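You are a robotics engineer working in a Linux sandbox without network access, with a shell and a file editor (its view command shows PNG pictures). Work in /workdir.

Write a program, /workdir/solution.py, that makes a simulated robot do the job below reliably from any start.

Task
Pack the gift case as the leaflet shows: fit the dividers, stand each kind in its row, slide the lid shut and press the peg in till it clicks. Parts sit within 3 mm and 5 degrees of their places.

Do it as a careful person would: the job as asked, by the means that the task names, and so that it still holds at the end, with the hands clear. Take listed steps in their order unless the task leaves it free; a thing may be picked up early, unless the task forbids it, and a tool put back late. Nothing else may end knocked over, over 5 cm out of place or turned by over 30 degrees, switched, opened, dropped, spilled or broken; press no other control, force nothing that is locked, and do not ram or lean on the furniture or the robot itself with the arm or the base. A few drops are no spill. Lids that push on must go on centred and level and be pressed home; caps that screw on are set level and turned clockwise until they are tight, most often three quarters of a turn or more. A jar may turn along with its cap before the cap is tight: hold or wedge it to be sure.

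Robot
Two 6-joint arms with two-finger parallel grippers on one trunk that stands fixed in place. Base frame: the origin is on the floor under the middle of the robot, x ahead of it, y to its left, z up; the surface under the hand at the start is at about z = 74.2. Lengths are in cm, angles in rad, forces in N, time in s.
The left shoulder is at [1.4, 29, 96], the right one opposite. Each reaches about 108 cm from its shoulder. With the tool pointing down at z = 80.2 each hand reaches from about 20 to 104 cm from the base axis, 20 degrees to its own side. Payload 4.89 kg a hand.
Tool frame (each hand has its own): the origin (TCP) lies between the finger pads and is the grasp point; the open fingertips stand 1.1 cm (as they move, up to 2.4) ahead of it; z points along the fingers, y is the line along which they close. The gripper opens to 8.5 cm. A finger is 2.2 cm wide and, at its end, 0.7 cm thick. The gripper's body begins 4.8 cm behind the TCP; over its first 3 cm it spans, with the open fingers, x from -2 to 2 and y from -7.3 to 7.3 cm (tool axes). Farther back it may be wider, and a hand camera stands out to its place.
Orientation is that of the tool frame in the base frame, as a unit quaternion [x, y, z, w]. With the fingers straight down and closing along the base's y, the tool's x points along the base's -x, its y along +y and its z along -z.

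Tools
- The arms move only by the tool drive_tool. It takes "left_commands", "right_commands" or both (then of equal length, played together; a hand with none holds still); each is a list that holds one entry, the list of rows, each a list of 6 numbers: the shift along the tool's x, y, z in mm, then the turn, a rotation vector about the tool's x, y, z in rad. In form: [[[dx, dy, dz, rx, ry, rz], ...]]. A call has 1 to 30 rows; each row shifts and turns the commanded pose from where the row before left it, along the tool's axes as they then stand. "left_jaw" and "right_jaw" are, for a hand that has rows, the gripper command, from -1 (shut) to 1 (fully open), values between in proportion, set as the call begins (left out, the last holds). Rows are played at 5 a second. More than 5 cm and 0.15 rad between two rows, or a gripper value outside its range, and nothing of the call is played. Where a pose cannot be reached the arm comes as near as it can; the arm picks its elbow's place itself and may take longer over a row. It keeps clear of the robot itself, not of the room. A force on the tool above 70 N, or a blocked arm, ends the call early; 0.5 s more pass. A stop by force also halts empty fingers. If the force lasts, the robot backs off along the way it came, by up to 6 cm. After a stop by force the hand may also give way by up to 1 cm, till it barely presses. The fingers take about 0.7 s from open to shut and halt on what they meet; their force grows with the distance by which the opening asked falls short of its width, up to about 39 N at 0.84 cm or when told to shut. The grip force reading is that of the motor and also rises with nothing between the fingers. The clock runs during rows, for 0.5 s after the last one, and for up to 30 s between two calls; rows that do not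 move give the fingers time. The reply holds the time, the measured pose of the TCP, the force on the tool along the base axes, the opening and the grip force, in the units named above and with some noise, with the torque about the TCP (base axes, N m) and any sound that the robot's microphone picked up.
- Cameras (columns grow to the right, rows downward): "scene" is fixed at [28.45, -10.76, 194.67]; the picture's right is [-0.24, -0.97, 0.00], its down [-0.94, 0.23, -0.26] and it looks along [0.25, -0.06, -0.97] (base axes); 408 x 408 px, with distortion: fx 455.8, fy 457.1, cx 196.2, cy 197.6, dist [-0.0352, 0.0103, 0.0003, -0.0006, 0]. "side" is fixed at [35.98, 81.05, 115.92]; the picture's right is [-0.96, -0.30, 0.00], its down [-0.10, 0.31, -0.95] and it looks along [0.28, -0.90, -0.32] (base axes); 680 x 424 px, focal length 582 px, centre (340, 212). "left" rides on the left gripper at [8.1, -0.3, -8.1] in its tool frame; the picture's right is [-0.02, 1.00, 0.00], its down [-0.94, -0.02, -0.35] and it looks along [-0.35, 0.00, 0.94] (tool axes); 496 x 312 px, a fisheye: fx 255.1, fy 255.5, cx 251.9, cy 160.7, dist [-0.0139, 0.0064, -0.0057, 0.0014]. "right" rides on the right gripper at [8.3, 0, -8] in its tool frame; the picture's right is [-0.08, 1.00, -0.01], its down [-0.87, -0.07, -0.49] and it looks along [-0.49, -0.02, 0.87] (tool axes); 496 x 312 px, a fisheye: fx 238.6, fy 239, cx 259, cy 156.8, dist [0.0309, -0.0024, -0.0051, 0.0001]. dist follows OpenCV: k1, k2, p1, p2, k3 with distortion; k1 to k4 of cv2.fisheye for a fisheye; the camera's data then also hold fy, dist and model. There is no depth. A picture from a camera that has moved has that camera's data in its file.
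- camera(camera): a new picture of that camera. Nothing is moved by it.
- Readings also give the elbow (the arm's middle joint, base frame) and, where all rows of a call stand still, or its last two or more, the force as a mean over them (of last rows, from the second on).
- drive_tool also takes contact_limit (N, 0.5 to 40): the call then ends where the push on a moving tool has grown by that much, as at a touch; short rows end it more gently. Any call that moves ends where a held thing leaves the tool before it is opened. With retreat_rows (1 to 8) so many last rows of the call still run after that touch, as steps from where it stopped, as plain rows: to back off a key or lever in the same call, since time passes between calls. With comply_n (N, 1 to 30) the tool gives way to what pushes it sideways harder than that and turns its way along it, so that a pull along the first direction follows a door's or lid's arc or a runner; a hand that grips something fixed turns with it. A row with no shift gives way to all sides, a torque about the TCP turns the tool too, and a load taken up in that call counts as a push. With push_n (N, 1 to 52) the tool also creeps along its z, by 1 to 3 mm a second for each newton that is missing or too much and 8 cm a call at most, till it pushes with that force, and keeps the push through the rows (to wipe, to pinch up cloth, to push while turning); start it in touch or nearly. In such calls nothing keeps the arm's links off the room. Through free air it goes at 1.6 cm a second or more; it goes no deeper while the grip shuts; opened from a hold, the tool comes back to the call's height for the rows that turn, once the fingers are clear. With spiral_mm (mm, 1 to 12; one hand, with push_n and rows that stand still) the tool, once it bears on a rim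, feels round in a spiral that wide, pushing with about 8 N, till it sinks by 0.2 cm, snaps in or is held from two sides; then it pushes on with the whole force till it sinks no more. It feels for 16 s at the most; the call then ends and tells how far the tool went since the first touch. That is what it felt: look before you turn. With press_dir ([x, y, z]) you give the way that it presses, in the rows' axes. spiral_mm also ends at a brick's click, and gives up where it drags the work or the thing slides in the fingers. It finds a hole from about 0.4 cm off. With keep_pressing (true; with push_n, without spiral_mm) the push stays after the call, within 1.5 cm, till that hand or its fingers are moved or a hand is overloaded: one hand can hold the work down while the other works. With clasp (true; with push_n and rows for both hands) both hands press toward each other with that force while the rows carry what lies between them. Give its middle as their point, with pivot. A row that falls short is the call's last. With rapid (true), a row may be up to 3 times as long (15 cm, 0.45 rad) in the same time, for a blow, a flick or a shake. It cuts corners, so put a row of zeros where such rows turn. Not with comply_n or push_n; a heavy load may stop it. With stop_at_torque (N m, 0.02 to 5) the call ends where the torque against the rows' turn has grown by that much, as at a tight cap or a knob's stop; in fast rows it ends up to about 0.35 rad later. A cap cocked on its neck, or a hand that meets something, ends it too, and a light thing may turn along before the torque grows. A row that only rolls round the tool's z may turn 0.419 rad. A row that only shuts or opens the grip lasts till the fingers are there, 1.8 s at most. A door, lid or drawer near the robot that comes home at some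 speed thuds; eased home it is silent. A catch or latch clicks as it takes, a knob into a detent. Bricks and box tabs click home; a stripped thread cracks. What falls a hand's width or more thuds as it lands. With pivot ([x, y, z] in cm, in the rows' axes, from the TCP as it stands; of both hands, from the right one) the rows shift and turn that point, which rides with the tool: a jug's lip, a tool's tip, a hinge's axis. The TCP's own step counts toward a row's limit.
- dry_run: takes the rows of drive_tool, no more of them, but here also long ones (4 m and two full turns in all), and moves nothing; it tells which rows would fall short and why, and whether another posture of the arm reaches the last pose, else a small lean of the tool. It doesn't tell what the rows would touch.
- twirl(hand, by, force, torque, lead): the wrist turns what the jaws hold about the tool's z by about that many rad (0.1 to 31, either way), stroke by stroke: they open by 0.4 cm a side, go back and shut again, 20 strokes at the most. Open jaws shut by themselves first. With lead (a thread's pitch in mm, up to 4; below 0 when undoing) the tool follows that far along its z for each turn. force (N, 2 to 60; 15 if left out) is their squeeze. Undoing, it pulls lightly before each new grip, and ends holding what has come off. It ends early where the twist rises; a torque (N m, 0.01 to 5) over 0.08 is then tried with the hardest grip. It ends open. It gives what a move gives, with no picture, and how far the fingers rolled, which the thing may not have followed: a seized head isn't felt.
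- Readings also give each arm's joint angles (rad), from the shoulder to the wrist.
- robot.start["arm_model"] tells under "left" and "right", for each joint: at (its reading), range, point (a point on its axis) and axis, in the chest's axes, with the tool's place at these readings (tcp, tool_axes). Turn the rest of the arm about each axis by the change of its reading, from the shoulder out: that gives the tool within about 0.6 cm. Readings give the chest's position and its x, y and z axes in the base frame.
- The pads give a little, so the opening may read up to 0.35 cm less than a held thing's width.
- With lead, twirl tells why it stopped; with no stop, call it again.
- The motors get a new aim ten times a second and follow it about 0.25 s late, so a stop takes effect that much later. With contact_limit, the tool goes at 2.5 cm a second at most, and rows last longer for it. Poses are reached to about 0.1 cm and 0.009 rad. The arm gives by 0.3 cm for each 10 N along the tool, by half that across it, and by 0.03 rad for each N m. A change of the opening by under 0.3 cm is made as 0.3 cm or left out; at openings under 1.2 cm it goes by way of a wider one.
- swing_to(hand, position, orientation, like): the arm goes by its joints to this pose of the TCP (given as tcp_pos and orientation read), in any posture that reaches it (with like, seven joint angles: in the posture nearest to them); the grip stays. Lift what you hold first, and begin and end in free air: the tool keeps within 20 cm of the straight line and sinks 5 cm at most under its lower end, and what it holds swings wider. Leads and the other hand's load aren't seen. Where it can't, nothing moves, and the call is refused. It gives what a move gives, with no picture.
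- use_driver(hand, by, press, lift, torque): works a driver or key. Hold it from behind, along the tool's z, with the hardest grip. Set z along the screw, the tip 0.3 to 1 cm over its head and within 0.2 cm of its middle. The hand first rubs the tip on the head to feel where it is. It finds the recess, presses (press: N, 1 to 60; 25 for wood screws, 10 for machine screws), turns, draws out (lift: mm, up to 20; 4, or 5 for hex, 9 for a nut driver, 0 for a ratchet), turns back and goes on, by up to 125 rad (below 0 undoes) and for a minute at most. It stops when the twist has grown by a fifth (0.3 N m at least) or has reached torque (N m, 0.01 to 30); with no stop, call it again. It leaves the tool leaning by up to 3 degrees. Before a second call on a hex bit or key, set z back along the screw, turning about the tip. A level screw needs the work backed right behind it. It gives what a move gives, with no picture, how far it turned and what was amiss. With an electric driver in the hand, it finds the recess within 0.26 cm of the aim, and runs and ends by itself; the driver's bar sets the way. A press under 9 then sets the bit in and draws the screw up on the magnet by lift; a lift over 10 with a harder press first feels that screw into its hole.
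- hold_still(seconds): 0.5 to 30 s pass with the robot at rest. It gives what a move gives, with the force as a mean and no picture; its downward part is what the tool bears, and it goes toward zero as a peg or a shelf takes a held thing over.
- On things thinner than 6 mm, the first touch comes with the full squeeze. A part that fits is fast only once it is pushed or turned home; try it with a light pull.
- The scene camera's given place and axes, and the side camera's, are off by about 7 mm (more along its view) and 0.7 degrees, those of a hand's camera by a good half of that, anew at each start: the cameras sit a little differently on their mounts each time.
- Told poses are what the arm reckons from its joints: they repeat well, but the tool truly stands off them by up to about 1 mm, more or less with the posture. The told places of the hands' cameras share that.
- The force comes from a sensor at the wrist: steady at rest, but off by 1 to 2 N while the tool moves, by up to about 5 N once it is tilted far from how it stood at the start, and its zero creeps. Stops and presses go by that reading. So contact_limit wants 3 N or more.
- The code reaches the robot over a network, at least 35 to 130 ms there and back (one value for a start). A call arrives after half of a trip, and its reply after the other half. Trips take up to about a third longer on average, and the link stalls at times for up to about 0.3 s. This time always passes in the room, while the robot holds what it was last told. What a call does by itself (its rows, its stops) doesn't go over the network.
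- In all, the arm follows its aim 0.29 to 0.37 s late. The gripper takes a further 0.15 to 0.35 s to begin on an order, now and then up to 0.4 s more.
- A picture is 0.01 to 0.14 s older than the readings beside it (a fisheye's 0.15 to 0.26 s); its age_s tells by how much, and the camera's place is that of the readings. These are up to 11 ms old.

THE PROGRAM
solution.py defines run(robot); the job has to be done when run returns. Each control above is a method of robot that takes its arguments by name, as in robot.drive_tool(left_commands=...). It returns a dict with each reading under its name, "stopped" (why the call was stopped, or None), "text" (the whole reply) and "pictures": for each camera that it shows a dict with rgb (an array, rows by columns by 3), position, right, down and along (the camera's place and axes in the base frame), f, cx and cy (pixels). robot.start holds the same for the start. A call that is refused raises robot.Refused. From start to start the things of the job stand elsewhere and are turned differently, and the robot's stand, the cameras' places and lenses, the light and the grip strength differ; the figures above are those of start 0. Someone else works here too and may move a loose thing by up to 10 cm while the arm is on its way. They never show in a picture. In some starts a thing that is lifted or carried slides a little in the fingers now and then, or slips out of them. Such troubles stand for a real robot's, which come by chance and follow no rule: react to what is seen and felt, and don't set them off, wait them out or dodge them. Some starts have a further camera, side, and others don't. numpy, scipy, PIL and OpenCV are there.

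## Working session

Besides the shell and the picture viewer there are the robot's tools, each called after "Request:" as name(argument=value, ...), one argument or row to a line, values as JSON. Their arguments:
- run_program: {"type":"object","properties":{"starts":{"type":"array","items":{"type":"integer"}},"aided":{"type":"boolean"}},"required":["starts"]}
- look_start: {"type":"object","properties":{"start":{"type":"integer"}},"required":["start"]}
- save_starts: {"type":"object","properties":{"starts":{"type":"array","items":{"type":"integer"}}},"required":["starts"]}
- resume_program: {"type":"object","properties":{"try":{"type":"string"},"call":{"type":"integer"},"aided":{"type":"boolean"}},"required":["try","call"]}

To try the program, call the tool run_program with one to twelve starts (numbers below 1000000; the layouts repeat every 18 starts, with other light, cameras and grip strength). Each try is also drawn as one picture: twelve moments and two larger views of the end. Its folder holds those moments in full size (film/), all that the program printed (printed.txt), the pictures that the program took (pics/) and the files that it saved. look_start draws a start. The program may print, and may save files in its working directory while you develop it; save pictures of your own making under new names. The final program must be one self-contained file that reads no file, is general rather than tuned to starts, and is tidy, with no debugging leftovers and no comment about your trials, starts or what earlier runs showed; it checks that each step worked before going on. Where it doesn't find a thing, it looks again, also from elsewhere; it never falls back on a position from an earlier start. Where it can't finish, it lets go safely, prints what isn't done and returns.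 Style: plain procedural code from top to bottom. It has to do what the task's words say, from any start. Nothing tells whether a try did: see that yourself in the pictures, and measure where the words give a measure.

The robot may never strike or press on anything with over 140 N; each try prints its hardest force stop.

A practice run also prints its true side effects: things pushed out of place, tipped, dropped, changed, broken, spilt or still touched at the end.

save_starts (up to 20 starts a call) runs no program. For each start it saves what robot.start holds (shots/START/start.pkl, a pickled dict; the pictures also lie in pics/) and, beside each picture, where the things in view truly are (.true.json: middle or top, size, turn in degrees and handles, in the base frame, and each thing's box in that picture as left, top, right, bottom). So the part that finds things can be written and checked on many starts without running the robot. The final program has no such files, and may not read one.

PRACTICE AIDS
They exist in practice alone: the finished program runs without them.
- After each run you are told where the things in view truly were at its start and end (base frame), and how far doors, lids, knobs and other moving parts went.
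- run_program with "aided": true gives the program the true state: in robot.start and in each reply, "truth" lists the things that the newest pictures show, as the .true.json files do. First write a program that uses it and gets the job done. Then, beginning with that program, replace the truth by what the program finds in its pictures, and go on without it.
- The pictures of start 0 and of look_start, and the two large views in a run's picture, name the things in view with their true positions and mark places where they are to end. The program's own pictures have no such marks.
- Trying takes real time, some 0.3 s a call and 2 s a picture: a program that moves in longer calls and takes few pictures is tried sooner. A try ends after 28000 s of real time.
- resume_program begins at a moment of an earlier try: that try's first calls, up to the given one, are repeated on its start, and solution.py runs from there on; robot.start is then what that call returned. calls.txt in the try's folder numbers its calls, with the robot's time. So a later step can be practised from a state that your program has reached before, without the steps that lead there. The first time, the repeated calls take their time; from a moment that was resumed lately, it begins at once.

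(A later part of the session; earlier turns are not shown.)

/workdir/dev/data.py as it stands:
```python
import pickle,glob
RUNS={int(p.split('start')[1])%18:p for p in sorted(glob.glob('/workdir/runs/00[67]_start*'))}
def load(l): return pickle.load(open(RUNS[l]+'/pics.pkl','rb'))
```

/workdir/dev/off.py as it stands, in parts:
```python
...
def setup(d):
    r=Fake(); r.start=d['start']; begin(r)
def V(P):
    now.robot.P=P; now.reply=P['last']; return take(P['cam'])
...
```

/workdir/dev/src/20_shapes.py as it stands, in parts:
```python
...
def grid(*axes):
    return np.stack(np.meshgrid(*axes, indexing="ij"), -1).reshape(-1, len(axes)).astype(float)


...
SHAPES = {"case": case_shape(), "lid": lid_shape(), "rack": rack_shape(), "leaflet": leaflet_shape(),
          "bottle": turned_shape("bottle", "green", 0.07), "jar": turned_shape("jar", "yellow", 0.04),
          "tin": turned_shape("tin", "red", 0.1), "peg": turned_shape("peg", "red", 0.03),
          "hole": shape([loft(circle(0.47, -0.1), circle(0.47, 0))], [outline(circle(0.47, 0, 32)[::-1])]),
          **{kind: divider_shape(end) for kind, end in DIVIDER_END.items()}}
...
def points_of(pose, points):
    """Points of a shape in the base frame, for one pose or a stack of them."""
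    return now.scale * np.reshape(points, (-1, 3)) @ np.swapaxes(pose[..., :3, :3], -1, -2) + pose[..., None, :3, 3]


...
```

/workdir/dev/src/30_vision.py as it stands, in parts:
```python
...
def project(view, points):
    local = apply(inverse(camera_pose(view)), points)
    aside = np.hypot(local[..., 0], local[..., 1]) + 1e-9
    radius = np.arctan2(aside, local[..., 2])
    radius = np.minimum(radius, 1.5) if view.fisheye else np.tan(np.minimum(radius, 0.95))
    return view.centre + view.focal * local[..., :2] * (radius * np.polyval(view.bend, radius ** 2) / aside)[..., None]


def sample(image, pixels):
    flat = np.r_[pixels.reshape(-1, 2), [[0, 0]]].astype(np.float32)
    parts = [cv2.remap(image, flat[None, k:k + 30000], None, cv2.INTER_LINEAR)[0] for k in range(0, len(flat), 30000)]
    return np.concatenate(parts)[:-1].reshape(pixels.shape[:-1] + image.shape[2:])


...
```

View /workdir/v/a.png

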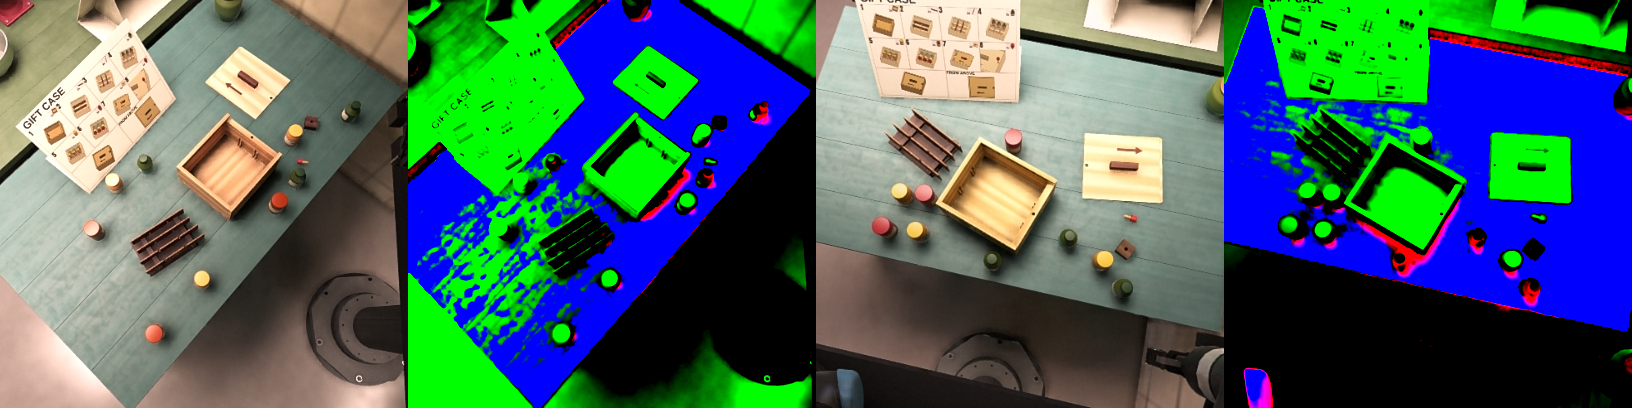

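```bash
cd /workdir && cat > dev/t22.py <<'E'
exec(open('/workdir/dev/off.py').read())
import json
rows=[]
for n in [*range(37),*range(100,120)]:
    st=pickle.load(open(f'shots/{n}/start.pkl','rb')); setup(dict(start=st)); r=[n]
    leaf=[p for k,p in pickle.load(open(f'dev/sv{n%18}.pkl','rb'))[1] if k=='leaflet'][0]
    for cam in ('scene','left','right'):
        v=V(dict(st['pictures'][cam],cam=cam,last=st)); c=sample(v.rgb,project(v,grid(range(50,100,2),range(-50,50,2),[74.2])))+8; c=c[c[:,1]>50]
        q=2*c[:,0]/(c[:,1]+c[:,2]); r.append(np.percentile(q,28) if len(q) else np.nan)
        if cam=='scene':
            w=np.percentile(sample(v.rgb,project(v,points_of(leaf,SHAPES['leaflet'].patches[0][2]))),60,axis=0)+8; r+=[2*w[0]/(w[1]+w[2]),w[1]/w[2]]
    rows.append(r)
rows=np.array(rows); rows=rows[np.argsort(-rows[:,1])]; print(rows[:12]); print(rows[-4:]); print(np.nanpercentile(rows,[5,25,50,75,95],axis=0))
E
python3 dev/t22.py
```

```text
[[ 28.     0.98   1.11   1.12   0.93   1.  ]
 [ 32.     0.96   1.15   1.11   0.85   0.91]
 [ 23.     0.95   1.13   1.18   0.9    0.94]
 [ 16.     0.94   1.13   1.14   0.91   0.88]
 [  6.     0.94   1.08   1.09   0.99   0.95]
 [ 33.     0.93   1.12   1.18   0.88   0.9 ]
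 [ 36.     0.92   1.07   1.12   0.91   0.86]
 [  5.     0.91   1.12   1.06   0.98   0.92]
 [ 34.     0.89   1.16   1.1    0.87   0.85]
 [109.     0.89   1.01   1.03   0.89   0.86]
 [  0.     0.87   1.06   1.13   0.88   0.85]
 [ 12.     0.87   1.07   1.11   0.84   0.94]]
[[ 20.     0.76   1.02   1.04   0.87   0.81]
 [108.     0.75   1.     1.03   0.84   0.89]
 [ 21.     0.73   0.98   1.     0.82   0.79]
 [ 26.     0.72   1.08   1.16   0.76   0.75]]
[[  2.8    0.76   1.     1.01   0.76   0.74]
 [ 14.     0.79   1.03   1.03   0.82   0.8 ]
 [ 28.     0.83   1.07   1.07   0.86   0.85]
 [105.     0.87   1.11   1.13   0.89   0.88]
 [116.2    0.94   1.14   1.18   0.94   0.95]]
```

```bash
cd /workdir && wc -l dev/src/* && cat dev/build.sh && cat dev/ed.py && cat dev/off.py && cat dev/src/10_core.py dev/src/20_shapes.py
```

```text
  212 dev/src/10_core.py
  201 dev/src/20_shapes.py
  265 dev/src/30_vision.py
  294 dev/src/40_plan.py
  140 dev/src/50_find.py
  106 dev/src/55_locate.py
  239 dev/src/60_steps.py
  138 dev/src/70_job.py
 1595 total
#!/bin/bash
# build.sh [final | extra files...]
cd /workdir
if [ "$1" = final ]; then cat dev/src/*.py > solution.py; else cat dev/src/*.py "$@" dev/debug.py > solution.py; fi
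python3 -m py_compile solution.py && wc -l solution.py
def rep(f,a,b):
    p='/workdir/dev/'+(f if f.endswith('.py') else [x for x in __import__('glob').glob('src/%s*'%f,root_dir='/workdir/dev')][0]); s=open(p).read()
    assert s.count(a)==1,(f,s.count(a),a); open(p,'w').write(s.replace(a,b))
def fun(name,new):
    import glob,re
    for p in glob.glob('/workdir/dev/src/*.py'):
        s=open(p).read(); m=re.search(r'^def %s\(.*?(?=\n\n\n|\n*\Z)'%name,s,re.S|re.M)
        if m:
            s=s[:m.start()]+new.strip('\n')+s[m.end():]
            open(p,'w').write(re.sub(r'\n{4,}','\n\n\n',s).rstrip('\n')+'\n'); return
    raise KeyError(name)
# offline harness: exec the sources, serve stored pictures
import os; os.environ["OMP_NUM_THREADS"]=os.environ["OPENBLAS_NUM_THREADS"]="1"
import sys,glob,time; sys.path.insert(0,'/workdir/dev')
for f in sorted(glob.glob('/workdir/dev/src/*.py')): exec(compile(open(f).read(),f,'exec'))
from data import load; from mont import mont
np.set_printoptions(precision=2,suppress=True,linewidth=170)
class Fake:
    def hold_still(s,seconds): return s.P['last']
    def camera(s,camera): return {'pictures':{camera:s.P}}
def setup(d):
    r=Fake(); r.start=d['start']; begin(r)
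def V(P):
    now.robot.P=P; now.reply=P['last']; return take(P['cam'])
def draw(view,things,k=2,col=(255,0,255)):
    im=cv2.resize(view.rgb[...,::-1].astype(np.uint8),None,fx=k,fy=k,interpolation=cv2.INTER_CUBIC)
    for t in things:
        e=edges_in(view,t)[:,:3] if len(t.shape.edges) else t.shape.points
        for u in (project(view,points_of(t.pose,e))+.5)*k-.5:
            if 0<=u[0]<im.shape[1]-1 and 0<=u[1]<im.shape[0]-1: im[int(round(u[1])),int(round(u[0]))]=col
    return im
def crop(view,things,c,n,k):
    u=(project(view,np.array(c,float))+.5)*k
    return cv2.getRectSubPix(draw(view,things,k),(n*k,n*k),(int(u[0])-.5,int(u[1])-.5))
def tru(d,kind): return [t for t in d['truth'] if kind in t['name'].replace('sliding','')]
SC=[1.0485,1.0095,1.0005,1.0427,0.9416,0.9399,0.9926,1.0127,0.926,0.9738,0.9429,0.9843,0.9998,1.0611,0.9939,1.0178,1.07,0.9639]
import pickle
from PIL import Image
class Run:
        s.path=path if path.startswith('/') else '/workdir/runs/'+path
        s.d=pickle.load(open(s.path+'/pics.pkl','rb')); s.files=sorted((f for f in glob.glob(s.path+'/pics/*.png') if int(os.path.basename(f).split('_')[0])>0),key=lambda f:int(os.path.basename(f).split('_')[0])); s.pics=s.d['pics']
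        assert len(s.files)==len(s.pics),(len(s.files),len(s.pics))
    def view(s,k):
        P=dict(s.pics[k]); P['rgb']=np.array(Image.open(s.files[k]).convert('RGB')); setup(s.d); st=P['state']
        for key in ('scale','table','table_edges','table_colour'): setattr(now,key,st[key])
        now.camera_fix=dict(st['camera_fix']); now.bias=st.get('bias',now.bias)
        for kind,pose,packed,form in st['things']:
            now.things.append(new_thing(kind,pose,form)); now.things[-1].packed=packed
        now.case=(all_of('case') or [None])[0]; v=V(P); s.truth=P['truth']; now.aim={h:tool(h) for h in HANDS}
        if st['held']:
            h,kind,pose=st['held'][:3]; t=now.things[st['held'][3]] if len(st['held'])>3 else loose(kind)[0]
            t.pose=tool(h)@pose; now.held=SimpleNamespace(hand=h,thing=t,pose=pose,taken=pose)
        return v
    def err(s,t):
        c=points_of(t.pose,t.shape.middle+[.312*(t.kind=='case'),0,0])[0]
        T=[u for u in s.truth or [] if t.kind in u['name'].replace('sliding','')]
        return min((c-u['centre'] for u in T),key=length,default=np.full(3,np.nan))
"""Packs the gift case: dividers, three rows of goods, sliding lid, locking peg.

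Lengths are in cm and angles in rad. A pose is a 4 x 4 matrix in the base frame.
"""
from dataclasses import make_dataclass
from functools import lru_cache
from types import SimpleNamespace

import cv2
import numpy as np
from scipy.optimize import least_squares
from scipy.spatial import ConvexHull
from scipy.spatial.transform import Rotation

HANDS = ("left", "right")
SIDE = {"left": 1.0, "right": -1.0}
OTHER = {"left": "right", "right": "left"}
FULL_OPENING = 8.52
FINGERS_DOWN = np.diag([-1.0, 1.0, -1.0, 1.0])

# What the program knows at the moment: the robot, its last readings and the things on the table.
now = SimpleNamespace()


class Trouble(Exception):
    """A step did not work out."""


# ---------------------------------------------------------------- poses

def shift(x=0.0, y=0.0, z=0.0):
    pose = np.eye(4)
    pose[:3, 3] = x, y, z
    return pose


def turn(x=0.0, y=0.0, z=0.0):
    pose = np.eye(4)
    pose[:3, :3] = cv2.Rodrigues(np.array([x, y, z], float))[0]
    return pose


def inverse(pose):
    return np.linalg.inv(pose)


def apply(pose, points):
    return np.asarray(points, float) @ pose[:3, :3].T + pose[:3, 3]


def length(vector):
    return np.linalg.norm(vector, axis=-1)


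def unit(vector):
    return vector / np.maximum(length(vector), 1e-12)[..., None]


def wrap(angle):
    return (angle + np.pi) % (2 * np.pi) - np.pi


def heading(pose):
    return np.arctan2(pose[1, 0], pose[0, 0])


def rotation_of(pose):
    return Rotation.from_matrix(pose[:3, :3]).as_rotvec()


def tilt_of(pose):
    return np.arccos(np.clip(pose[2, 2], -1, 1))


def at_height(pose, z):
    return shift(z=z - pose[2, 3]) @ pose


def swing(start, end):
    """The shortest rotation vector that takes one unit vector to another."""
    axis = np.cross(start, end)
    return unit(axis) * np.arctan2(length(axis), np.dot(start, end))


# ---------------------------------------------------------------- arms

UPPER_ARM, FOREARM, WRIST_OFFSET, WRIST_LINK, TOOL_LENGTH = 42.5, 39.2, 13.4, 10.0, 24.2


def posture(hand, poses):
    """Elbow-up inverse kinematics for one pose or a stack of them; spare is the reach left over."""
    side, base = SIDE[hand], now.shoulder[hand]
    along = poses[..., :3, 2]
    wrist = poses[..., :3, 3] - TOOL_LENGTH * along
    out = wrist - base
    bearing = np.arctan2(out[..., 1], out[..., 0])
    bearing = bearing + side * np.arcsin(WRIST_OFFSET / np.maximum(length(out[..., :2]), WRIST_OFFSET))
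    normal = np.stack([-np.sin(bearing), np.cos(bearing), 0 * bearing], -1)
    link = unit(np.cross(along, normal))
    knuckle = wrist - WRIST_LINK * link
    forearm_end = knuckle + side * WRIST_OFFSET * normal
    span = length(forearm_end - base)
    line = unit(forearm_end - base)
    ahead = np.minimum((span ** 2 + UPPER_ARM ** 2 - FOREARM ** 2) / (2 * span), UPPER_ARM)[..., None]
    elbow = base + line * ahead + np.cross(line, normal) * np.sqrt(UPPER_ARM ** 2 - ahead ** 2)
    roll = np.arctan2(-(poses[..., :3, 1] * link).sum(-1), -(poses[..., :3, 0] * link).sum(-1))
    spare = UPPER_ARM + FOREARM - span
    sound = (span > 20) & (abs(roll) < 2.98) & (abs((along * normal).sum(-1)) < 0.9) & (abs(bearing) < 1.9)
    return SimpleNamespace(spare=np.where(sound, spare, -99.0), yaw=bearing + roll, roll=roll,
                           wrist=wrist, knuckle=knuckle, forearm_end=forearm_end, elbow=elbow)


def reaches(hand, poses, spare=0.5):
    return posture(hand, poses).spare > spare


def within_reach(hand, pose, pivot=None):
    """The pose, leant back toward the shoulder about a pivot as far as the arm needs."""
    pivot = pose[:3, 3] if pivot is None else pivot
    axis = unit(np.cross(pivot - now.shoulder[hand], [0, 0, 1]))
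    leant = np.array([shift(*pivot) @ turn(*lean * axis) @ shift(*-pivot) @ pose for lean in np.arange(0, 0.9, 0.03)])
    return leant[np.argmax(reaches(hand, leant))]


def tool(hand):
    pose = shift(*now.reply[hand + "_tcp_pos"] - now.bias[hand])
    pose[:3, :3] = Rotation.from_quat(now.reply[hand + "_orientation"]).as_matrix()
    return pose


def opening(hand):
    return now.reply[hand + "_width"]


def force(hand):
    return np.array(now.reply.get(hand + "_mean force", now.reply[hand + "_wrist_force"]))


def torque(hand):
    return np.array(now.reply[hand + "_torque"])


def coordinates(hand, pose):
    """Place, lean and yaw of a tool pose; the yaw is counted the way the wrist has to turn to get there."""
    lean = swing([0, 0, -1.0], pose[:3, 2])
    yaw = heading(turn(*-lean) @ pose @ FINGERS_DOWN)
    wound = posture(hand, pose).yaw
    return np.r_[pose[:3, 3], apply(turn(z=-yaw), lean)[:2], wound + wrap(yaw - wound)]


def between(hand, start, end, step):
    """Poses from start (left out) to end, a row's worth apart."""
    a, b = coordinates(hand, start), coordinates(hand, end)
    count = int(max(1, np.ceil(length((b - a)[:3]) / step), np.ceil(length((b - a)[3:]) / 0.145)))
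    while True:
        poses = [shift(*c[:3]) @ turn(z=c[5]) @ turn(*c[3:5]) @ FINGERS_DOWN for c in np.linspace(a, b, count + 1)]
        if max(length(rotation_of(inverse(p) @ q)) for p, q in zip(poses, poses[1:])) < min(0.148, 0.06 * step):
            return poses[1:]
        count += 1 + count // 10


def drive(hand, rows, **options):
    now.reply = now.robot.drive_tool(**{hand + "_commands": [np.asarray(rows, float).tolist()]}, **options)
    now.clicks += any(sound in str(now.reply.get("heard")) for sound in ("click", "snap"))
    return now.reply["stopped"]


def move(hand, *goals, step=4.5, rest=0, width=None, **options):
    """Takes the tool through the goals in straight lines. Returns why it stopped early, or None."""
    poses = [now.aim[hand]]
    for goal in goals:
        if abs(goal - poses[-1]).max() > 1e-4:
            poses += between(hand, poses[-1], goal, step)
    poses += [goals[-1]] * max(rest, width is not None and len(poses) < 2)
    steps = [inverse(p) @ q for p, q in zip(poses, poses[1:])]
    rows = [np.r_[10 * s[:3, 3], rotation_of(s)] for s in steps]
    if width is not None:
        options[hand + "_jaw"] = float(np.clip(2 * width / FULL_OPENING - 1, -1, 1))
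    stopped = None
    while rows and not stopped:
        stopped = drive(hand, rows[:30], **options)
        rows = rows[30:]
    # The commanded pose is not reported: it is tracked here, and drawn toward the measured one.
    error = inverse(goals[-1]) @ tool(hand)
    if stopped or length(error[:3, 3]) > 0.3 or length(rotation_of(error)) > 0.025:
        now.aim[hand] = tool(hand)
    else:
        now.aim[hand] = goals[-1] @ shift(*0.35 * error[:3, 3]) @ turn(*0.35 * rotation_of(error))
    return stopped


def set_opening(hand, width):
    drive(hand, [[0] * 6], **{hand + "_jaw": float(np.clip(2 * width / FULL_OPENING - 1, -1, 1))})
    return opening(hand)


def settle(seconds=0.6):
    now.reply = now.robot.hold_still(seconds=seconds)


def begin(robot):
    vars(now).clear()
    now.robot, now.reply = robot, robot.start
    chest = np.array(robot.start["chest position"])
    now.shoulder = {hand: chest + robot.start["arm_model"][hand]["point"][0] for hand in HANDS}
    now.camera_fix = {camera: np.zeros(6) for camera in ("scene",) + HANDS}
    now.bias = {camera: np.zeros(3) for camera in now.camera_fix}
    now.aim = {hand: tool(hand) for hand in HANDS}
    now.scale, now.table, now.table_colour = 1.0, 74.2, (3.0, 0.03, 100, 140)
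    now.things, now.ruled_out, now.clicks = [], [], 0
    now.case = now.held = now.rack_home = now.good_stand = None


# ---------------------------------------------------------------- shapes
# Every thing has its origin in the middle of its underside. All sizes are multiplied by now.scale.

INNER_X, INNER_Y, CLOSED_END, OPEN_END, OUTER_Y = 10.657, 9.742, -11.81, 12.435, 10.918
FLOOR, SILL, RIM, HOLE_X = 0.8, 9.7, 11.216, 11.55
CELL_X, CELL_Y = 7.2, 6.6
# Heights of the lid's underside in its groove, and of the peg's tip when it is just set in and when it is home.
GROOVE, PEG_SET, PEG_HOME = 9.79, 9.3, 8.32
DIVIDER_END = {"long divider": 10.412, "short divider": 9.453}
DIVIDER_TOP = 5.072
RACK_FLOOR, COMB_X, COMB_TOP, RACK_SLOTS = 0.6, 6.1, 2.0, 3.45 * np.array([-1.5, -0.5, 0.5, 1.5])
LID_X, LID_Y, PLATE, HANDLE_X, HANDLE_TOP, LID_HOLE_X = 11.5, 10.111, 0.6, 4.0, 2.834, 10.6
ROWS = {"bottle": CELL_Y, "jar": 0.0, "tin": -CELL_Y}
# Round things as stacks of sections: lower radius, lower height, upper radius, upper height.
TURNED = {"bottle": [(2.4, 0, 2.4, 5.0), (2.4, 5.0, 1.3, 6.8), (1.375, 6.8, 1.375, 8.503)],
          "jar": [(2.4, 0, 2.4, 6.0), (2.15, 6.0, 2.15, 7.99)],
          "tin": [(2.44, 0, 2.44, 7.99)],
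          "peg": [(0.4, 0, 0.4, 2.0), (0.9, 2.0, 0.9, 3.633)]}


def rectangle(x0, x1, y0, y1, z):
    return np.array([[x0, y0, z], [x1, y0, z], [x1, y1, z], [x0, y1, z]], float)


def circle(radius, z, count=16, x=0.0):
    angles = np.linspace(0, 2 * np.pi, count, endpoint=False)
    return np.c_[x + radius * np.cos(angles), radius * np.sin(angles), np.full(count, z)]


def grid(*axes):
    return np.stack(np.meshgrid(*axes, indexing="ij"), -1).reshape(-1, len(axes)).astype(float)


def loft(lower, upper, margin=0.0):
    """A convex solid between two rings of corners: its faces, points on its edges and the room it wants."""
    sides = [*zip(lower, upper), *zip(lower, np.roll(lower, 1, 0)), *zip(upper, np.roll(upper, 1, 0))]
    points = np.vstack([np.linspace(a, b, 2 + int(0.8 * length(b - a) ** 0.7)) for a, b in sides])
    faces = np.unique(ConvexHull(np.vstack([lower, upper])).equations.round(5), axis=0)
    return SimpleNamespace(faces=faces, points=np.unique(points.round(4), axis=0), margin=margin)


def box(x0, x1, y0, y1, z0, z1, margin=0.0):
    return loft(rectangle(x0, x1, y0, y1, z0), rectangle(x0, x1, y0, y1, z1), margin)


def outline(corners, closed=True, spacing=0.5, lit=True):
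    """Samples along a chain of edges: point, direction and whether the left side is sure to be the brighter."""
    corners = np.array(corners, float)
    samples = []
    for a, b in zip(corners[:None if closed else -1], np.roll(corners, -1, 0)):
        count = max(1, round(length(b - a) / spacing))
        samples += [np.r_[a + (b - a) * (k + 0.5) / count, unit(b - a), lit] for k in range(count)]
    return np.array(samples)


def shape(solids, edges=(), patches=()):
    """Solids take up room and hide things; edges and patches (tint, weight, points) show in pictures."""
    points = np.vstack([solid.points for solid in solids])
    middle = np.array([0, 0, points[:, 2].max() / 2])
    return SimpleNamespace(solids=solids, points=points, middle=middle, size=length(points - middle).max(),
                           margins=np.concatenate([np.full(len(solid.points), solid.margin) for solid in solids]),
                           edges=np.vstack([np.zeros((0, 7)), *edges]), patches=patches)


def case_shape():
    half = [(CLOSED_END, OUTER_Y), (OPEN_END, OUTER_Y), (OPEN_END, INNER_Y), (-INNER_X, INNER_Y)]
    rim = [(x, -y, RIM) for x, y in half] + [(x, y, RIM) for x, y in half[::-1]]
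    sill = rectangle(INNER_X, OPEN_END, -INNER_Y, INNER_Y, SILL)
    return shape([box(CLOSED_END, OPEN_END, -OUTER_Y, OUTER_Y, 0, FLOOR),
                  box(CLOSED_END, OPEN_END, INNER_Y, OUTER_Y, 0, RIM),
                  box(CLOSED_END, OPEN_END, -OUTER_Y, -INNER_Y, 0, RIM),
                  box(CLOSED_END, -INNER_X, -OUTER_Y, OUTER_Y, 0, RIM),
                  box(INNER_X, OPEN_END, -OUTER_Y, OUTER_Y, 0, SILL)],
                 [outline(rim), outline(sill[[1, 2]], False), outline(sill[[3, 0]], False),
                  outline(circle(0.45, SILL, 16, HOLE_X)[::-1])],
                 [("pale", 0.7, outline(rectangle(-11.2, 11.6, -10.3, 10.3, RIM), spacing=3)[:, :3]),
                  ("pale", 0.3, grid([-3, 0, 3], [-3, 0, 3], [FLOOR])),
                  ("pale", -0.6, outline(rectangle(-14, 14.6, -13.1, 13.1, RIM), spacing=4)[:, :3])])


def lid_shape():
    arrow = [(x, y - 5.58, PLATE) for x, y in [(-5.8, 0), (-3.65, 1.2), (-3.65, 0.42), (1.75, 0.42),
                                               (1.75, -0.42), (-3.65, -0.42), (-3.65, -1.2)]]
    plate = rectangle(0.8 - LID_X, LID_X, -LID_Y, LID_Y, PLATE)
    return shape([box(-LID_X, LID_X, -LID_Y, LID_Y, 0, PLATE), box(-HANDLE_X, HANDLE_X, -1, 1, PLATE, HANDLE_TOP)],
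                 [outline(plate, False), outline([(-LID_X, 9.7, PLATE), (-LID_X, -9.7, PLATE)], False, 1.0),
                  outline(arrow, spacing=0.3), outline(circle(0.47, PLATE, 16, LID_HOLE_X)[::-1])],
                 [("pale", 1.0, outline(rectangle(-9.7, 9.7, -8.5, 8.5, PLATE), spacing=3)[:, :3]),
                  ("dark", 0.3, grid([-2, 0, 2], [0], [1.7])),
                  ("dark", 0.2, grid([-4.5, -4, -2, 0], [-5.58], [PLATE])),
                  ("table", 0.8, outline(rectangle(-13.3, 13.3, -11.9, 11.9, PLATE), spacing=4)[:, :3])])


def divider_shape(end):
    ends = [outline([(x, y, 0.3), (x, y, DIVIDER_TOP)], False, lit=False) for x in (-end, end) for y in (-0.15, 0.15)]
    return shape([box(-end, end, -0.15, 0.15, 0, DIVIDER_TOP)],
                 [outline(rectangle(-end, end, -0.15, 0.15, DIVIDER_TOP)), *ends],
                 [("pale", 0.5, grid(np.linspace(0.3 - end, end - 0.3, 24), [0], [DIVIDER_TOP]))])


def rack_shape():
    """The rack is known by the dividers that stand in it."""
    return shape([box(-10, 10, -6.5, 6.5, 0, RACK_FLOOR)] + [box(x - 0.8, x + 0.8, -6.3, 6.3, 0, COMB_TOP) for x in (-COMB_X, COMB_X)],
                 [outline(rectangle(-9.4, 9.4, y - 0.15, y + 0.15, RACK_FLOOR + DIVIDER_TOP), spacing=1) for y in RACK_SLOTS],
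                 [("dark", 1.0, grid(np.linspace(-8.5, 8.5, 7), np.linspace(-5, 5, 7), [2.5])),
                  ("dark", -0.7, outline(rectangle(-12, 12, -8.5, 8.5, 2.5), spacing=3)[:, :3])])


def leaflet_shape():
    slope = [[15.5, 0, 25.5], [0, 1, 0]]
    return shape([loft(rectangle(0, 22, -21, 21, 0), rectangle(17, 22, -21, 21, 28), 1.0)],
                 [outline(np.array([[1, 21], [0, 21], [0, -21], [1, -21]]) @ slope, False, 1)],
                 [("pale", 1.0, grid([0.07, 0.3, 0.55, 0.8], np.linspace(-18, 18, 10)) @ slope),
                  ("table", 0.5, grid([-2], np.linspace(-20, 20, 10), [0])),
                  ("table", 0.5, grid([0.1, 0.25, 0.4], [-25, 25]) @ slope)])


def turned_shape(kind, tint, chamfer):
    sections = TURNED[kind]
    top_radius, top = sections[-1][2:]
    edges = [outline(circle(top_radius - chamfer, top, 48), lit=False)]
    if kind == "peg":
        edges = [outline(circle(top_radius - chamfer, z, 20), lit=False) for z in (2.0, top)]
        patches = [(tint, 1.0, np.vstack([circle(0.4, 2.5, 4), circle(0.4, 3.1, 4)])),
                   ("pale", 0.5, grid([0], [0], [0.4, 0.8, 1.2])), ("table", 0.5, grid([0], [-1.7, 1.7], [0.2, 1.2, 4.6])),
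                   (tint, -0.8, grid([0], [-1.7, 1.7], [1.0, 2.8, 4.6]))]
    else:
        inside, around = circle(1.8, 5.3, 10), circle(4.0, 6, 10)
        patches = [(tint, 1.0, inside)]
        if kind == "bottle":
            edges.append(outline(circle(2.4, 5.0, 24), lit=False))
        else:
            # The cap shows either its colour or the glare of the lamp.
            cap = circle(top_radius - 0.5, top, 8)
            patches = [("pale", 0.4, cap), (tint, 0.3, cap), (tint, 0.6, circle(1.9, 6.0, 12))]
        patches += [("table", -0.4, inside), ("table", 0.4, around), (tint, -0.4, around)]
    return shape([loft(circle(r0, z0), circle(r1, z1)) for r0, z0, r1, z1 in sections], edges, patches)


SHAPES = {"case": case_shape(), "lid": lid_shape(), "rack": rack_shape(), "leaflet": leaflet_shape(),
          "bottle": turned_shape("bottle", "green", 0.07), "jar": turned_shape("jar", "yellow", 0.04),
          "tin": turned_shape("tin", "red", 0.1), "peg": turned_shape("peg", "red", 0.03),
          "hole": shape([loft(circle(0.47, -0.1), circle(0.47, 0))], [outline(circle(0.47, 0, 32)[::-1])]),
          **{kind: divider_shape(end) for kind, end in DIVIDER_END.items()}}
Thing = make_dataclass("Thing", ["kind", "pose", "shape", "score", "packed"], eq=False)


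def new_thing(kind, pose, form=None):
    return Thing(kind, pose, form or SHAPES[kind], 0.0, False)


def points_of(pose, points):
    """Points of a shape in the base frame, for one pose or a stack of them."""
    return now.scale * np.reshape(points, (-1, 3)) @ np.swapaxes(pose[..., :3, :3], -1, -2) + pose[..., None, :3, 3]


def middle_of(thing):
    return points_of(thing.pose, thing.shape.middle)[0]


def spot(x=0.0, y=0.0, z=0.0):
    """A shift within a shape."""
    return shift(*now.scale * np.array([x, y, z]))


def tip_ahead(width):
    """How far the fingertips stand ahead of the TCP; the fingers swing forward as they close."""
    return np.sqrt(5.75 ** 2 - (3.7 - (8.54 - width) / 2) ** 2) - 3.3


@lru_cache(maxsize=None)
def gripper_shape(width):
    tip, half = tip_ahead(width), width / 2
    solids = [loft(circle(4.3, -6.8, 10), circle(4.3, -24, 10), 0.5),
              box(3, 10.3, -2.4, 2.4, -13, -8.8, 1.0), box(-6.3, 0, -2.5, 2.5, -17, -11.5, 0.5)]
    for side in (-1, 1):
        def ring(depth, x, inner, outer):
            return rectangle(-x, x, side * inner, side * outer, tip - depth)
        solids += [loft(ring(0, 1.1, half, half + 0.72), ring(3.8, 1.1, half, half + 0.72)),
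                   loft(ring(0.7, 0.68, half, half + 1.45), ring(3.8, 0.68, half, half + 1.45)),
                   loft(ring(3.8, 1.42, half, half + 1.5), ring(4.9, 1.42, half, half + 3.15)),
                   loft(ring(4.9, 1.9, half, half + 3.15), ring(9.2, 1.9, min(half, 1.5), 6.2 + 0.17 * half), 0.2)]
    return shape(solids)


def distances(thing, points):
    """How far points lie outside each solid of a thing; the solids count along the first axis."""
    local = (apply(inverse(thing.pose), points) / now.scale).astype(np.float32)
    return now.scale * np.array([(np.tensordot(solid.faces[:, :3].astype(np.float32), local, (1, -1)).T + solid.faces[:, 3]).T.max(0)
                                 for solid in thing.shape.solids])


def room_at(points, things):
    return np.min([np.full(np.shape(points)[:-1], 99.0)] + [distances(thing, points).min(0) for thing in things], 0)


def inside_table(points):
    """How far points lie inside the table's outline."""
    return -(np.asarray(points)[..., :2] @ now.table_edges[:, :2].T + now.table_edges[:, 2]).max(-1)
```

```bash
cd /workdir && cat dev/src/30_vision.py
```

```text
# ---------------------------------------------------------------- pictures

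ON_TABLE = (0, 1, 5)
STANDING = (0, 1, 2, 5)
IN_FINGERS = (0, 2, 4)


def ramp(values, low, high):
    return np.clip((values - low) / (high - low), 0, 1)


def tints_of(view):
    """For each tint, how much every pixel shows it; the table top in the same picture is the reference."""
    red, green, blue = np.moveaxis(cv2.GaussianBlur(view.rgb, (0, 0), 0.7) + 8, -1, 0)
    warm, sunny = (red - green) / (red + green), (green - blue) / (green + blue)
    cool = (green + blue - 2 * red) / np.sqrt(red + green + blue)
    probes = sample(np.dstack([cool, sunny, red, green]), project(view, grid(range(50, 100, 2), range(-50, 50, 2), [now.table])))
    bare = probes[(probes[:, 0] > 0.3) & (probes[:, 3] > 50)]
    if len(bare) > 20:
        now.table_colour = np.median(bare, 0)
    table_cool, table_sunny, table_red, table_green = now.table_colour
    not_table = ramp(cool / table_cool, 0.45, 0.1)
    return {"table": (1 - not_table) * ramp(sunny - table_sunny, 0.1, 0.05) * ramp(green / table_green, 0.2, 0.35),
            "pale": not_table * ramp(red, min(table_red, 190), min(1.45 * table_red, 235)),
            "shade": ramp(warm, 0.0, -0.04) * ramp(green / table_green, 0.5, 0.35),
            "dark": ramp(warm, -0.02, 0.03) * ramp(green / table_green, 1.1, 0.7),
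            "red": ramp(warm - 0.9 * np.clip(sunny, 0, 0.3), 0.0, 0.12),
            "yellow": ramp(sunny - warm, 0.0, 0.16) * ramp(warm, -0.06, -0.025) * ramp(red / table_red, 0.7, 1.1),
            "green": ramp(sunny - table_sunny, 0.01, 0.1) * ramp(warm, 0.04, -0.02) * ramp(green / table_green, 1.2, 0.85)}


def take(camera):
    settle()
    picture = now.robot.camera(camera=camera)["pictures"][camera]
    told = shift(*picture["position"] - now.bias[camera])
    told[:3, :3] = np.c_[picture["right"], picture["down"], picture["along"]]
    fisheye = picture.get("model") == "fisheye"
    dist = np.r_[picture.get("dist", []), np.zeros(5)]
    rgb = np.asarray(picture["rgb"], np.float32)
    view = SimpleNamespace(camera=camera, told=told, rgb=rgb, grain={}, fisheye=fisheye,
                           bend=np.r_[dist[[3, 2, 1, 0] if fisheye else [4, 1, 0]], 1],
                           focal=np.array([picture["f"], picture.get("fy", picture["f"])]),
                           centre=np.array([picture["cx"], picture["cy"]]),
                           grippers=[(tool(hand), gripper_shape(round(opening(hand), 1))) for hand in HANDS])
    view.tints = tints_of(view)
    if now.held:
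        now.held.thing.pose = tool(now.held.hand) @ now.held.pose
    return view


def camera_pose(view):
    fix = now.camera_fix[view.camera]
    return view.told @ shift(*fix[:3]) @ turn(*fix[3:])


def project(view, points):
    local = apply(inverse(camera_pose(view)), points)
    aside = np.hypot(local[..., 0], local[..., 1]) + 1e-9
    radius = np.arctan2(aside, local[..., 2])
    radius = np.minimum(radius, 1.5) if view.fisheye else np.tan(np.minimum(radius, 0.95))
    return view.centre + view.focal * local[..., :2] * (radius * np.polyval(view.bend, radius ** 2) / aside)[..., None]


def sample(image, pixels):
    flat = np.r_[pixels.reshape(-1, 2), [[0, 0]]].astype(np.float32)
    parts = [cv2.remap(image, flat[None, k:k + 30000], None, cv2.INTER_LINEAR)[0] for k in range(0, len(flat), 30000)]
    return np.concatenate(parts)[:-1].reshape(pixels.shape[:-1] + image.shape[2:])


def in_picture(view, pixels, border=3):
    return ((pixels > border) & (pixels < np.array(view.rgb.shape[1::-1]) - 1 - border)).all(-1)


def pixels_per_cm(view, point):
    return view.focal[0] / length(point - view.told[:3, 3])


def blocked(eye, points, solids, grow):
    """Which of the sight lines from the eye to the points pass through a solid."""
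    hit = np.zeros(len(points), bool)
    for solid in solids:
        outside = points @ solid.faces[:, :3].T + solid.faces[:, 3] - grow
        rate = (eye - points) @ solid.faces[:, :3].T + 1e-12
        crossing = -outside / rate
        hit |= np.where(rate < 0, crossing, 0).max(1).clip(0) < np.where(rate > 0, crossing, 1).min(1).clip(None, 0.8)
    return hit


def visible(view, points, things):
    eye = camera_pose(view)[:3, 3]
    clear = in_picture(view, project(view, points))
    bodies = [(pose, form, 1.0, 0.2) for pose, form in view.grippers]
    for pose, form, scale, grow in bodies + [(thing.pose, thing.shape, now.scale, -0.03) for thing in things]:
        back = inverse(pose)
        clear[clear] = ~blocked(apply(back, eye) / scale, apply(back, points[clear]) / scale, form.solids, grow)
    return clear


def others(thing):
    return [other for other in now.things if other is not thing and not (thing and other.kind == thing.kind == "case")]


def edges_in(view, thing):
    """The edges of a thing that this view shows, with the outlines of its round sides."""
    edges = [thing.shape.edges]
    eye = apply(inverse(thing.pose), camera_pose(view)[:3, 3]) / now.scale
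    for radius, low, upper_radius, high in TURNED.get(thing.kind, []):
        if radius == upper_radius and length(eye[:2]) > 1.6 * radius:
            for side in (-1, 1):
                angle = np.arctan2(eye[1], eye[0]) + side * np.arccos(radius / length(eye[:2]))
                line = [(radius * np.cos(angle), radius * np.sin(angle), z) for z in (low + 0.2 * (high - low), high)]
                edges.append(outline(line, False, (0.1 + 0.1 * radius) * length(eye) / length(eye[:2]), lit=False))
    edges = np.vstack(edges)
    return edges[visible(view, points_of(thing.pose, edges[:, :3]), others(thing) + [thing])]


def edge_pixels(view, pose, edges):
    """Where edges lie in a picture, and their normals there."""
    pixels = project(view, points_of(pose, edges[:, :3]))
    ahead = unit(project(view, points_of(pose, edges[:, :3] + 0.02 * edges[:, 3:6])) - pixels)
    return pixels, ahead[..., ::-1] * [1, -1]


def grain_of(view, blur):
    """How clearly each pixel lies on an edge (as cosine and sine of twice its direction), and the slope of red."""
    if blur not in view.grain:
        smooth = cv2.GaussianBlur(view.rgb, (0, 0), blur)
        down, right = (blur * slope for slope in np.gradient(smooth, axis=(0, 1)))
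        power = (right ** 2 + down ** 2).sum(-1) + (3 + 0.05 * smooth.mean(-1)) ** 2
        view.grain[blur] = np.dstack([(right ** 2 - down ** 2).sum(-1) / power, 2 * (right * down).sum(-1) / power,
                                      right[..., 0], down[..., 0]])
    return view.grain[blur]


def edge_score(view, poses, edges, blur):
    pixels, normals = edge_pixels(view, poses, edges)
    cosine, sine, right, down = np.moveaxis(sample(grain_of(view, blur), pixels), -1, 0)
    x, y = normals[..., 0], normals[..., 1]
    plausible = edges[:, 6] * (right * x + down * y) >= 0
    return (plausible * (cosine * (x * x - y * y) + sine * 2 * x * y)).sum(-1) / (len(edges) + 5)


def tint_score(view, poses, patches):
    return sum(weight * sample(view.tints[tint], project(view, points_of(poses, points))).sum(-1) / max(len(points), 1)
               for tint, weight, points in patches)


def nudged(pose, frame, axes, amounts):
    """The pose after shifts (axes 0 to 2) and turns (3 to 5) in a frame, one for each row of amounts."""
    motion = np.zeros((len(amounts), 6))
    motion[:, list(axes)] = amounts
    steps = np.tile(np.eye(4), (len(motion), 1, 1))
    steps[:, :3, 3], steps[:, :3, :3] = motion[:, :3], Rotation.from_rotvec(motion[:, 3:]).as_matrix()
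    return frame @ steps @ inverse(frame) @ pose


def freedoms(thing):
    return ON_TABLE[:2] if thing.kind in TURNED and tilt_of(thing.pose) < 0.1 else ON_TABLE


def match(view, thing, doubt, frame=None, axes=None):
    """Moves a thing, by about doubt at most, to where it agrees best with a picture. Returns the score."""
    axes = axes or freedoms(thing)
    pattern = grid(*[np.arange(-3, 4) / (1 if axis < 3 else thing.shape.size) for axis in axes])
    density = pixels_per_cm(view, middle_of(thing))
    # Colours tell little against the wood of the case or between the fingers.
    tinted = not (thing.packed or now.held and now.held.thing is thing)
    step = doubt / 3
    while True:
        poses = nudged(thing.pose, shift(*middle_of(thing)) if frame is None else frame, axes, step * pattern)
        patches = [(tint, weight, points[visible(view, points_of(thing.pose, points), others(thing))])
                   for tint, weight, points in thing.shape.patches if tinted]
        blur = 0.8 * 2 ** int(np.clip(np.log2(step * density), 0, 2))
        scores = tint_score(view, poses, patches) + edge_score(view, poses, edges_in(view, thing), blur)
        thing.pose = poses[np.argmax(scores - 1e-4 * length(pattern))]
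        if step * density < 0.7:
            return scores.max()
        step /= 2.5


def edge_hits(view, thing, span):
    """For the edges in view, the picture's edge within span pixels: edges, places, normals, bright sides."""
    edges = edges_in(view, thing)
    pixels, normals = edge_pixels(view, thing.pose, edges)
    offsets = np.arange(-span - 1, span + 1.1, 0.5)
    across = pixels[:, None] + offsets[:, None] * normals[:, None]
    profiles = sample(cv2.GaussianBlur(view.rgb, (0, 0), 0.7), across)
    slopes = profiles[:, 2:] - profiles[:, :-2]
    strength, rows = length(slopes), np.arange(len(edges))
    peaks = (strength[:, 1:-1] >= strength[:, :-2]) & (strength[:, 1:-1] > strength[:, 2:])
    peaks &= edges[:, 6:] * slopes[:, 1:-1, 0] >= 0
    best = np.argmax(peaks * strength[:, 1:-1] / (1 + (offsets[2:-2] / span) ** 2), 1)
    before, peak, after = (strength[rows, best + k] for k in range(3))
    offset = offsets[best + 2] + 0.25 * (before - after) / np.minimum(before - 2 * peak + after, -1e-6)
    found = peaks[rows, best] & (peak > 8)
    return SimpleNamespace(view=view, count=len(edges), edges=edges[found], normals=normals[found],
                           pixels=(pixels + offset[:, None] * normals)[found],
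                           bright=np.sign(slopes[rows, best + 1].sum(-1))[found])


def solve(hits, thing, frame, axes, spread, cameras=(), sizing=False):
    """Least squares over edge hits for a thing's pose, and on request the cameras and the scale."""
    start, count = thing.pose, len(axes)
    usual = np.r_[np.zeros(count), 0.2, [now.scale] * sizing, np.zeros(6 * len(cameras))]
    leeway = np.r_[np.where(np.array(axes) < 3, 2.0, 0.3), 0.1, [1.0] * sizing, ([0.7] * 3 + [0.012] * 3) * len(cameras)]

    def misses(values):
        thing.pose = nudged(start, frame, axes, values[None, :count])[0]
        if sizing:
            now.scale = values[count + 1]
        now.camera_fix.update(zip(cameras, values[count + 1 + sizing:].reshape(-1, 6)))
        # Bright faces spill a little over their edges: values[count] is that spill in pixels.
        return np.concatenate([((project(hit.view, points_of(thing.pose, hit.edges[:, :3])) - hit.pixels) * hit.normals).sum(1)
                               - values[count] * hit.bright for hit in hits])

    def costs(values):
        miss = misses(values)
        return np.r_[np.sign(miss) * spread * np.sqrt(np.log1p((miss / spread) ** 2)), (values - usual) / leeway]

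    guess = np.r_[usual[:count + 1 + sizing], np.ravel([now.camera_fix[name] for name in cameras])]
    left = misses(least_squares(costs, guess, x_scale=leeway, ftol=1e-5, max_nfev=30).x)
    return (abs(left) < 0.8).sum() / (5 + sum(hit.count for hit in hits))


def fit(views, thing, frame=None, axes=None, spans=(2.5, 1.5), **more):
    """Fits a thing's edges to the pictures. Returns the share of them that agree."""
    axes = freedoms(thing) if axes is None else axes
    frame = shift(*middle_of(thing)) if frame is None else frame
    for span in spans:
        share = solve([edge_hits(view, thing, span) for view in views], thing, frame, axes, span / 3, **more)
    return share


def unexplained(view):
    """A mask of the picture without the things that are known."""
    mask = np.ones(view.rgb.shape[:2], np.uint8)
    for thing in now.things:
        for solid in thing.shape.solids:
            pixels = project(view, points_of(thing.pose, solid.points))
            cv2.fillConvexPoly(mask, cv2.convexHull(pixels.round().astype(np.int32)), 0)
    return cv2.erode(mask, np.ones((3, 3)))


def search(view, kind, places, attitudes, doubt, count):
    """The likeliest sightings of a kind of thing among the given places on the table, the best first."""
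    form = SHAPES[kind]
    points = form.patches[0][2]
    open_to_question = unexplained(view) * np.max([view.tints[tint] for tint, _, own in form.patches if own is points], 0)
    poses = []
    for attitude in attitudes:
        probes = places[:, None] + points_of(attitude, points[::max(1, len(points) // 4)])
        likely = places[sample(open_to_question, project(view, probes)).mean(1) > 0.2]
        poses.append(nudged(attitude, np.eye(4), (0, 1, 2), np.vstack([likely, places[:1]])))
    scores = np.concatenate([tint_score(view, stack, form.patches) for stack in poses])
    poses = np.vstack(poses)
    sightings = []
    while len(sightings) < count and scores.max() > 0.05:
        thing = new_thing(kind, poses[np.argmax(scores)])
        alike = (poses[:, :3, :3] * thing.pose[:3, :3]).sum((1, 2)) > 2.3
        scores[alike & (length(points_of(poses, form.middle)[:, 0] - middle_of(thing)) < 2 + form.size / 5)] = 0
        thing.score = match(view, thing, doubt) + fit([view], thing, spans=(1.5,))
        sightings.append(thing)
    return sorted(sightings, key=lambda thing: -thing.score)
```

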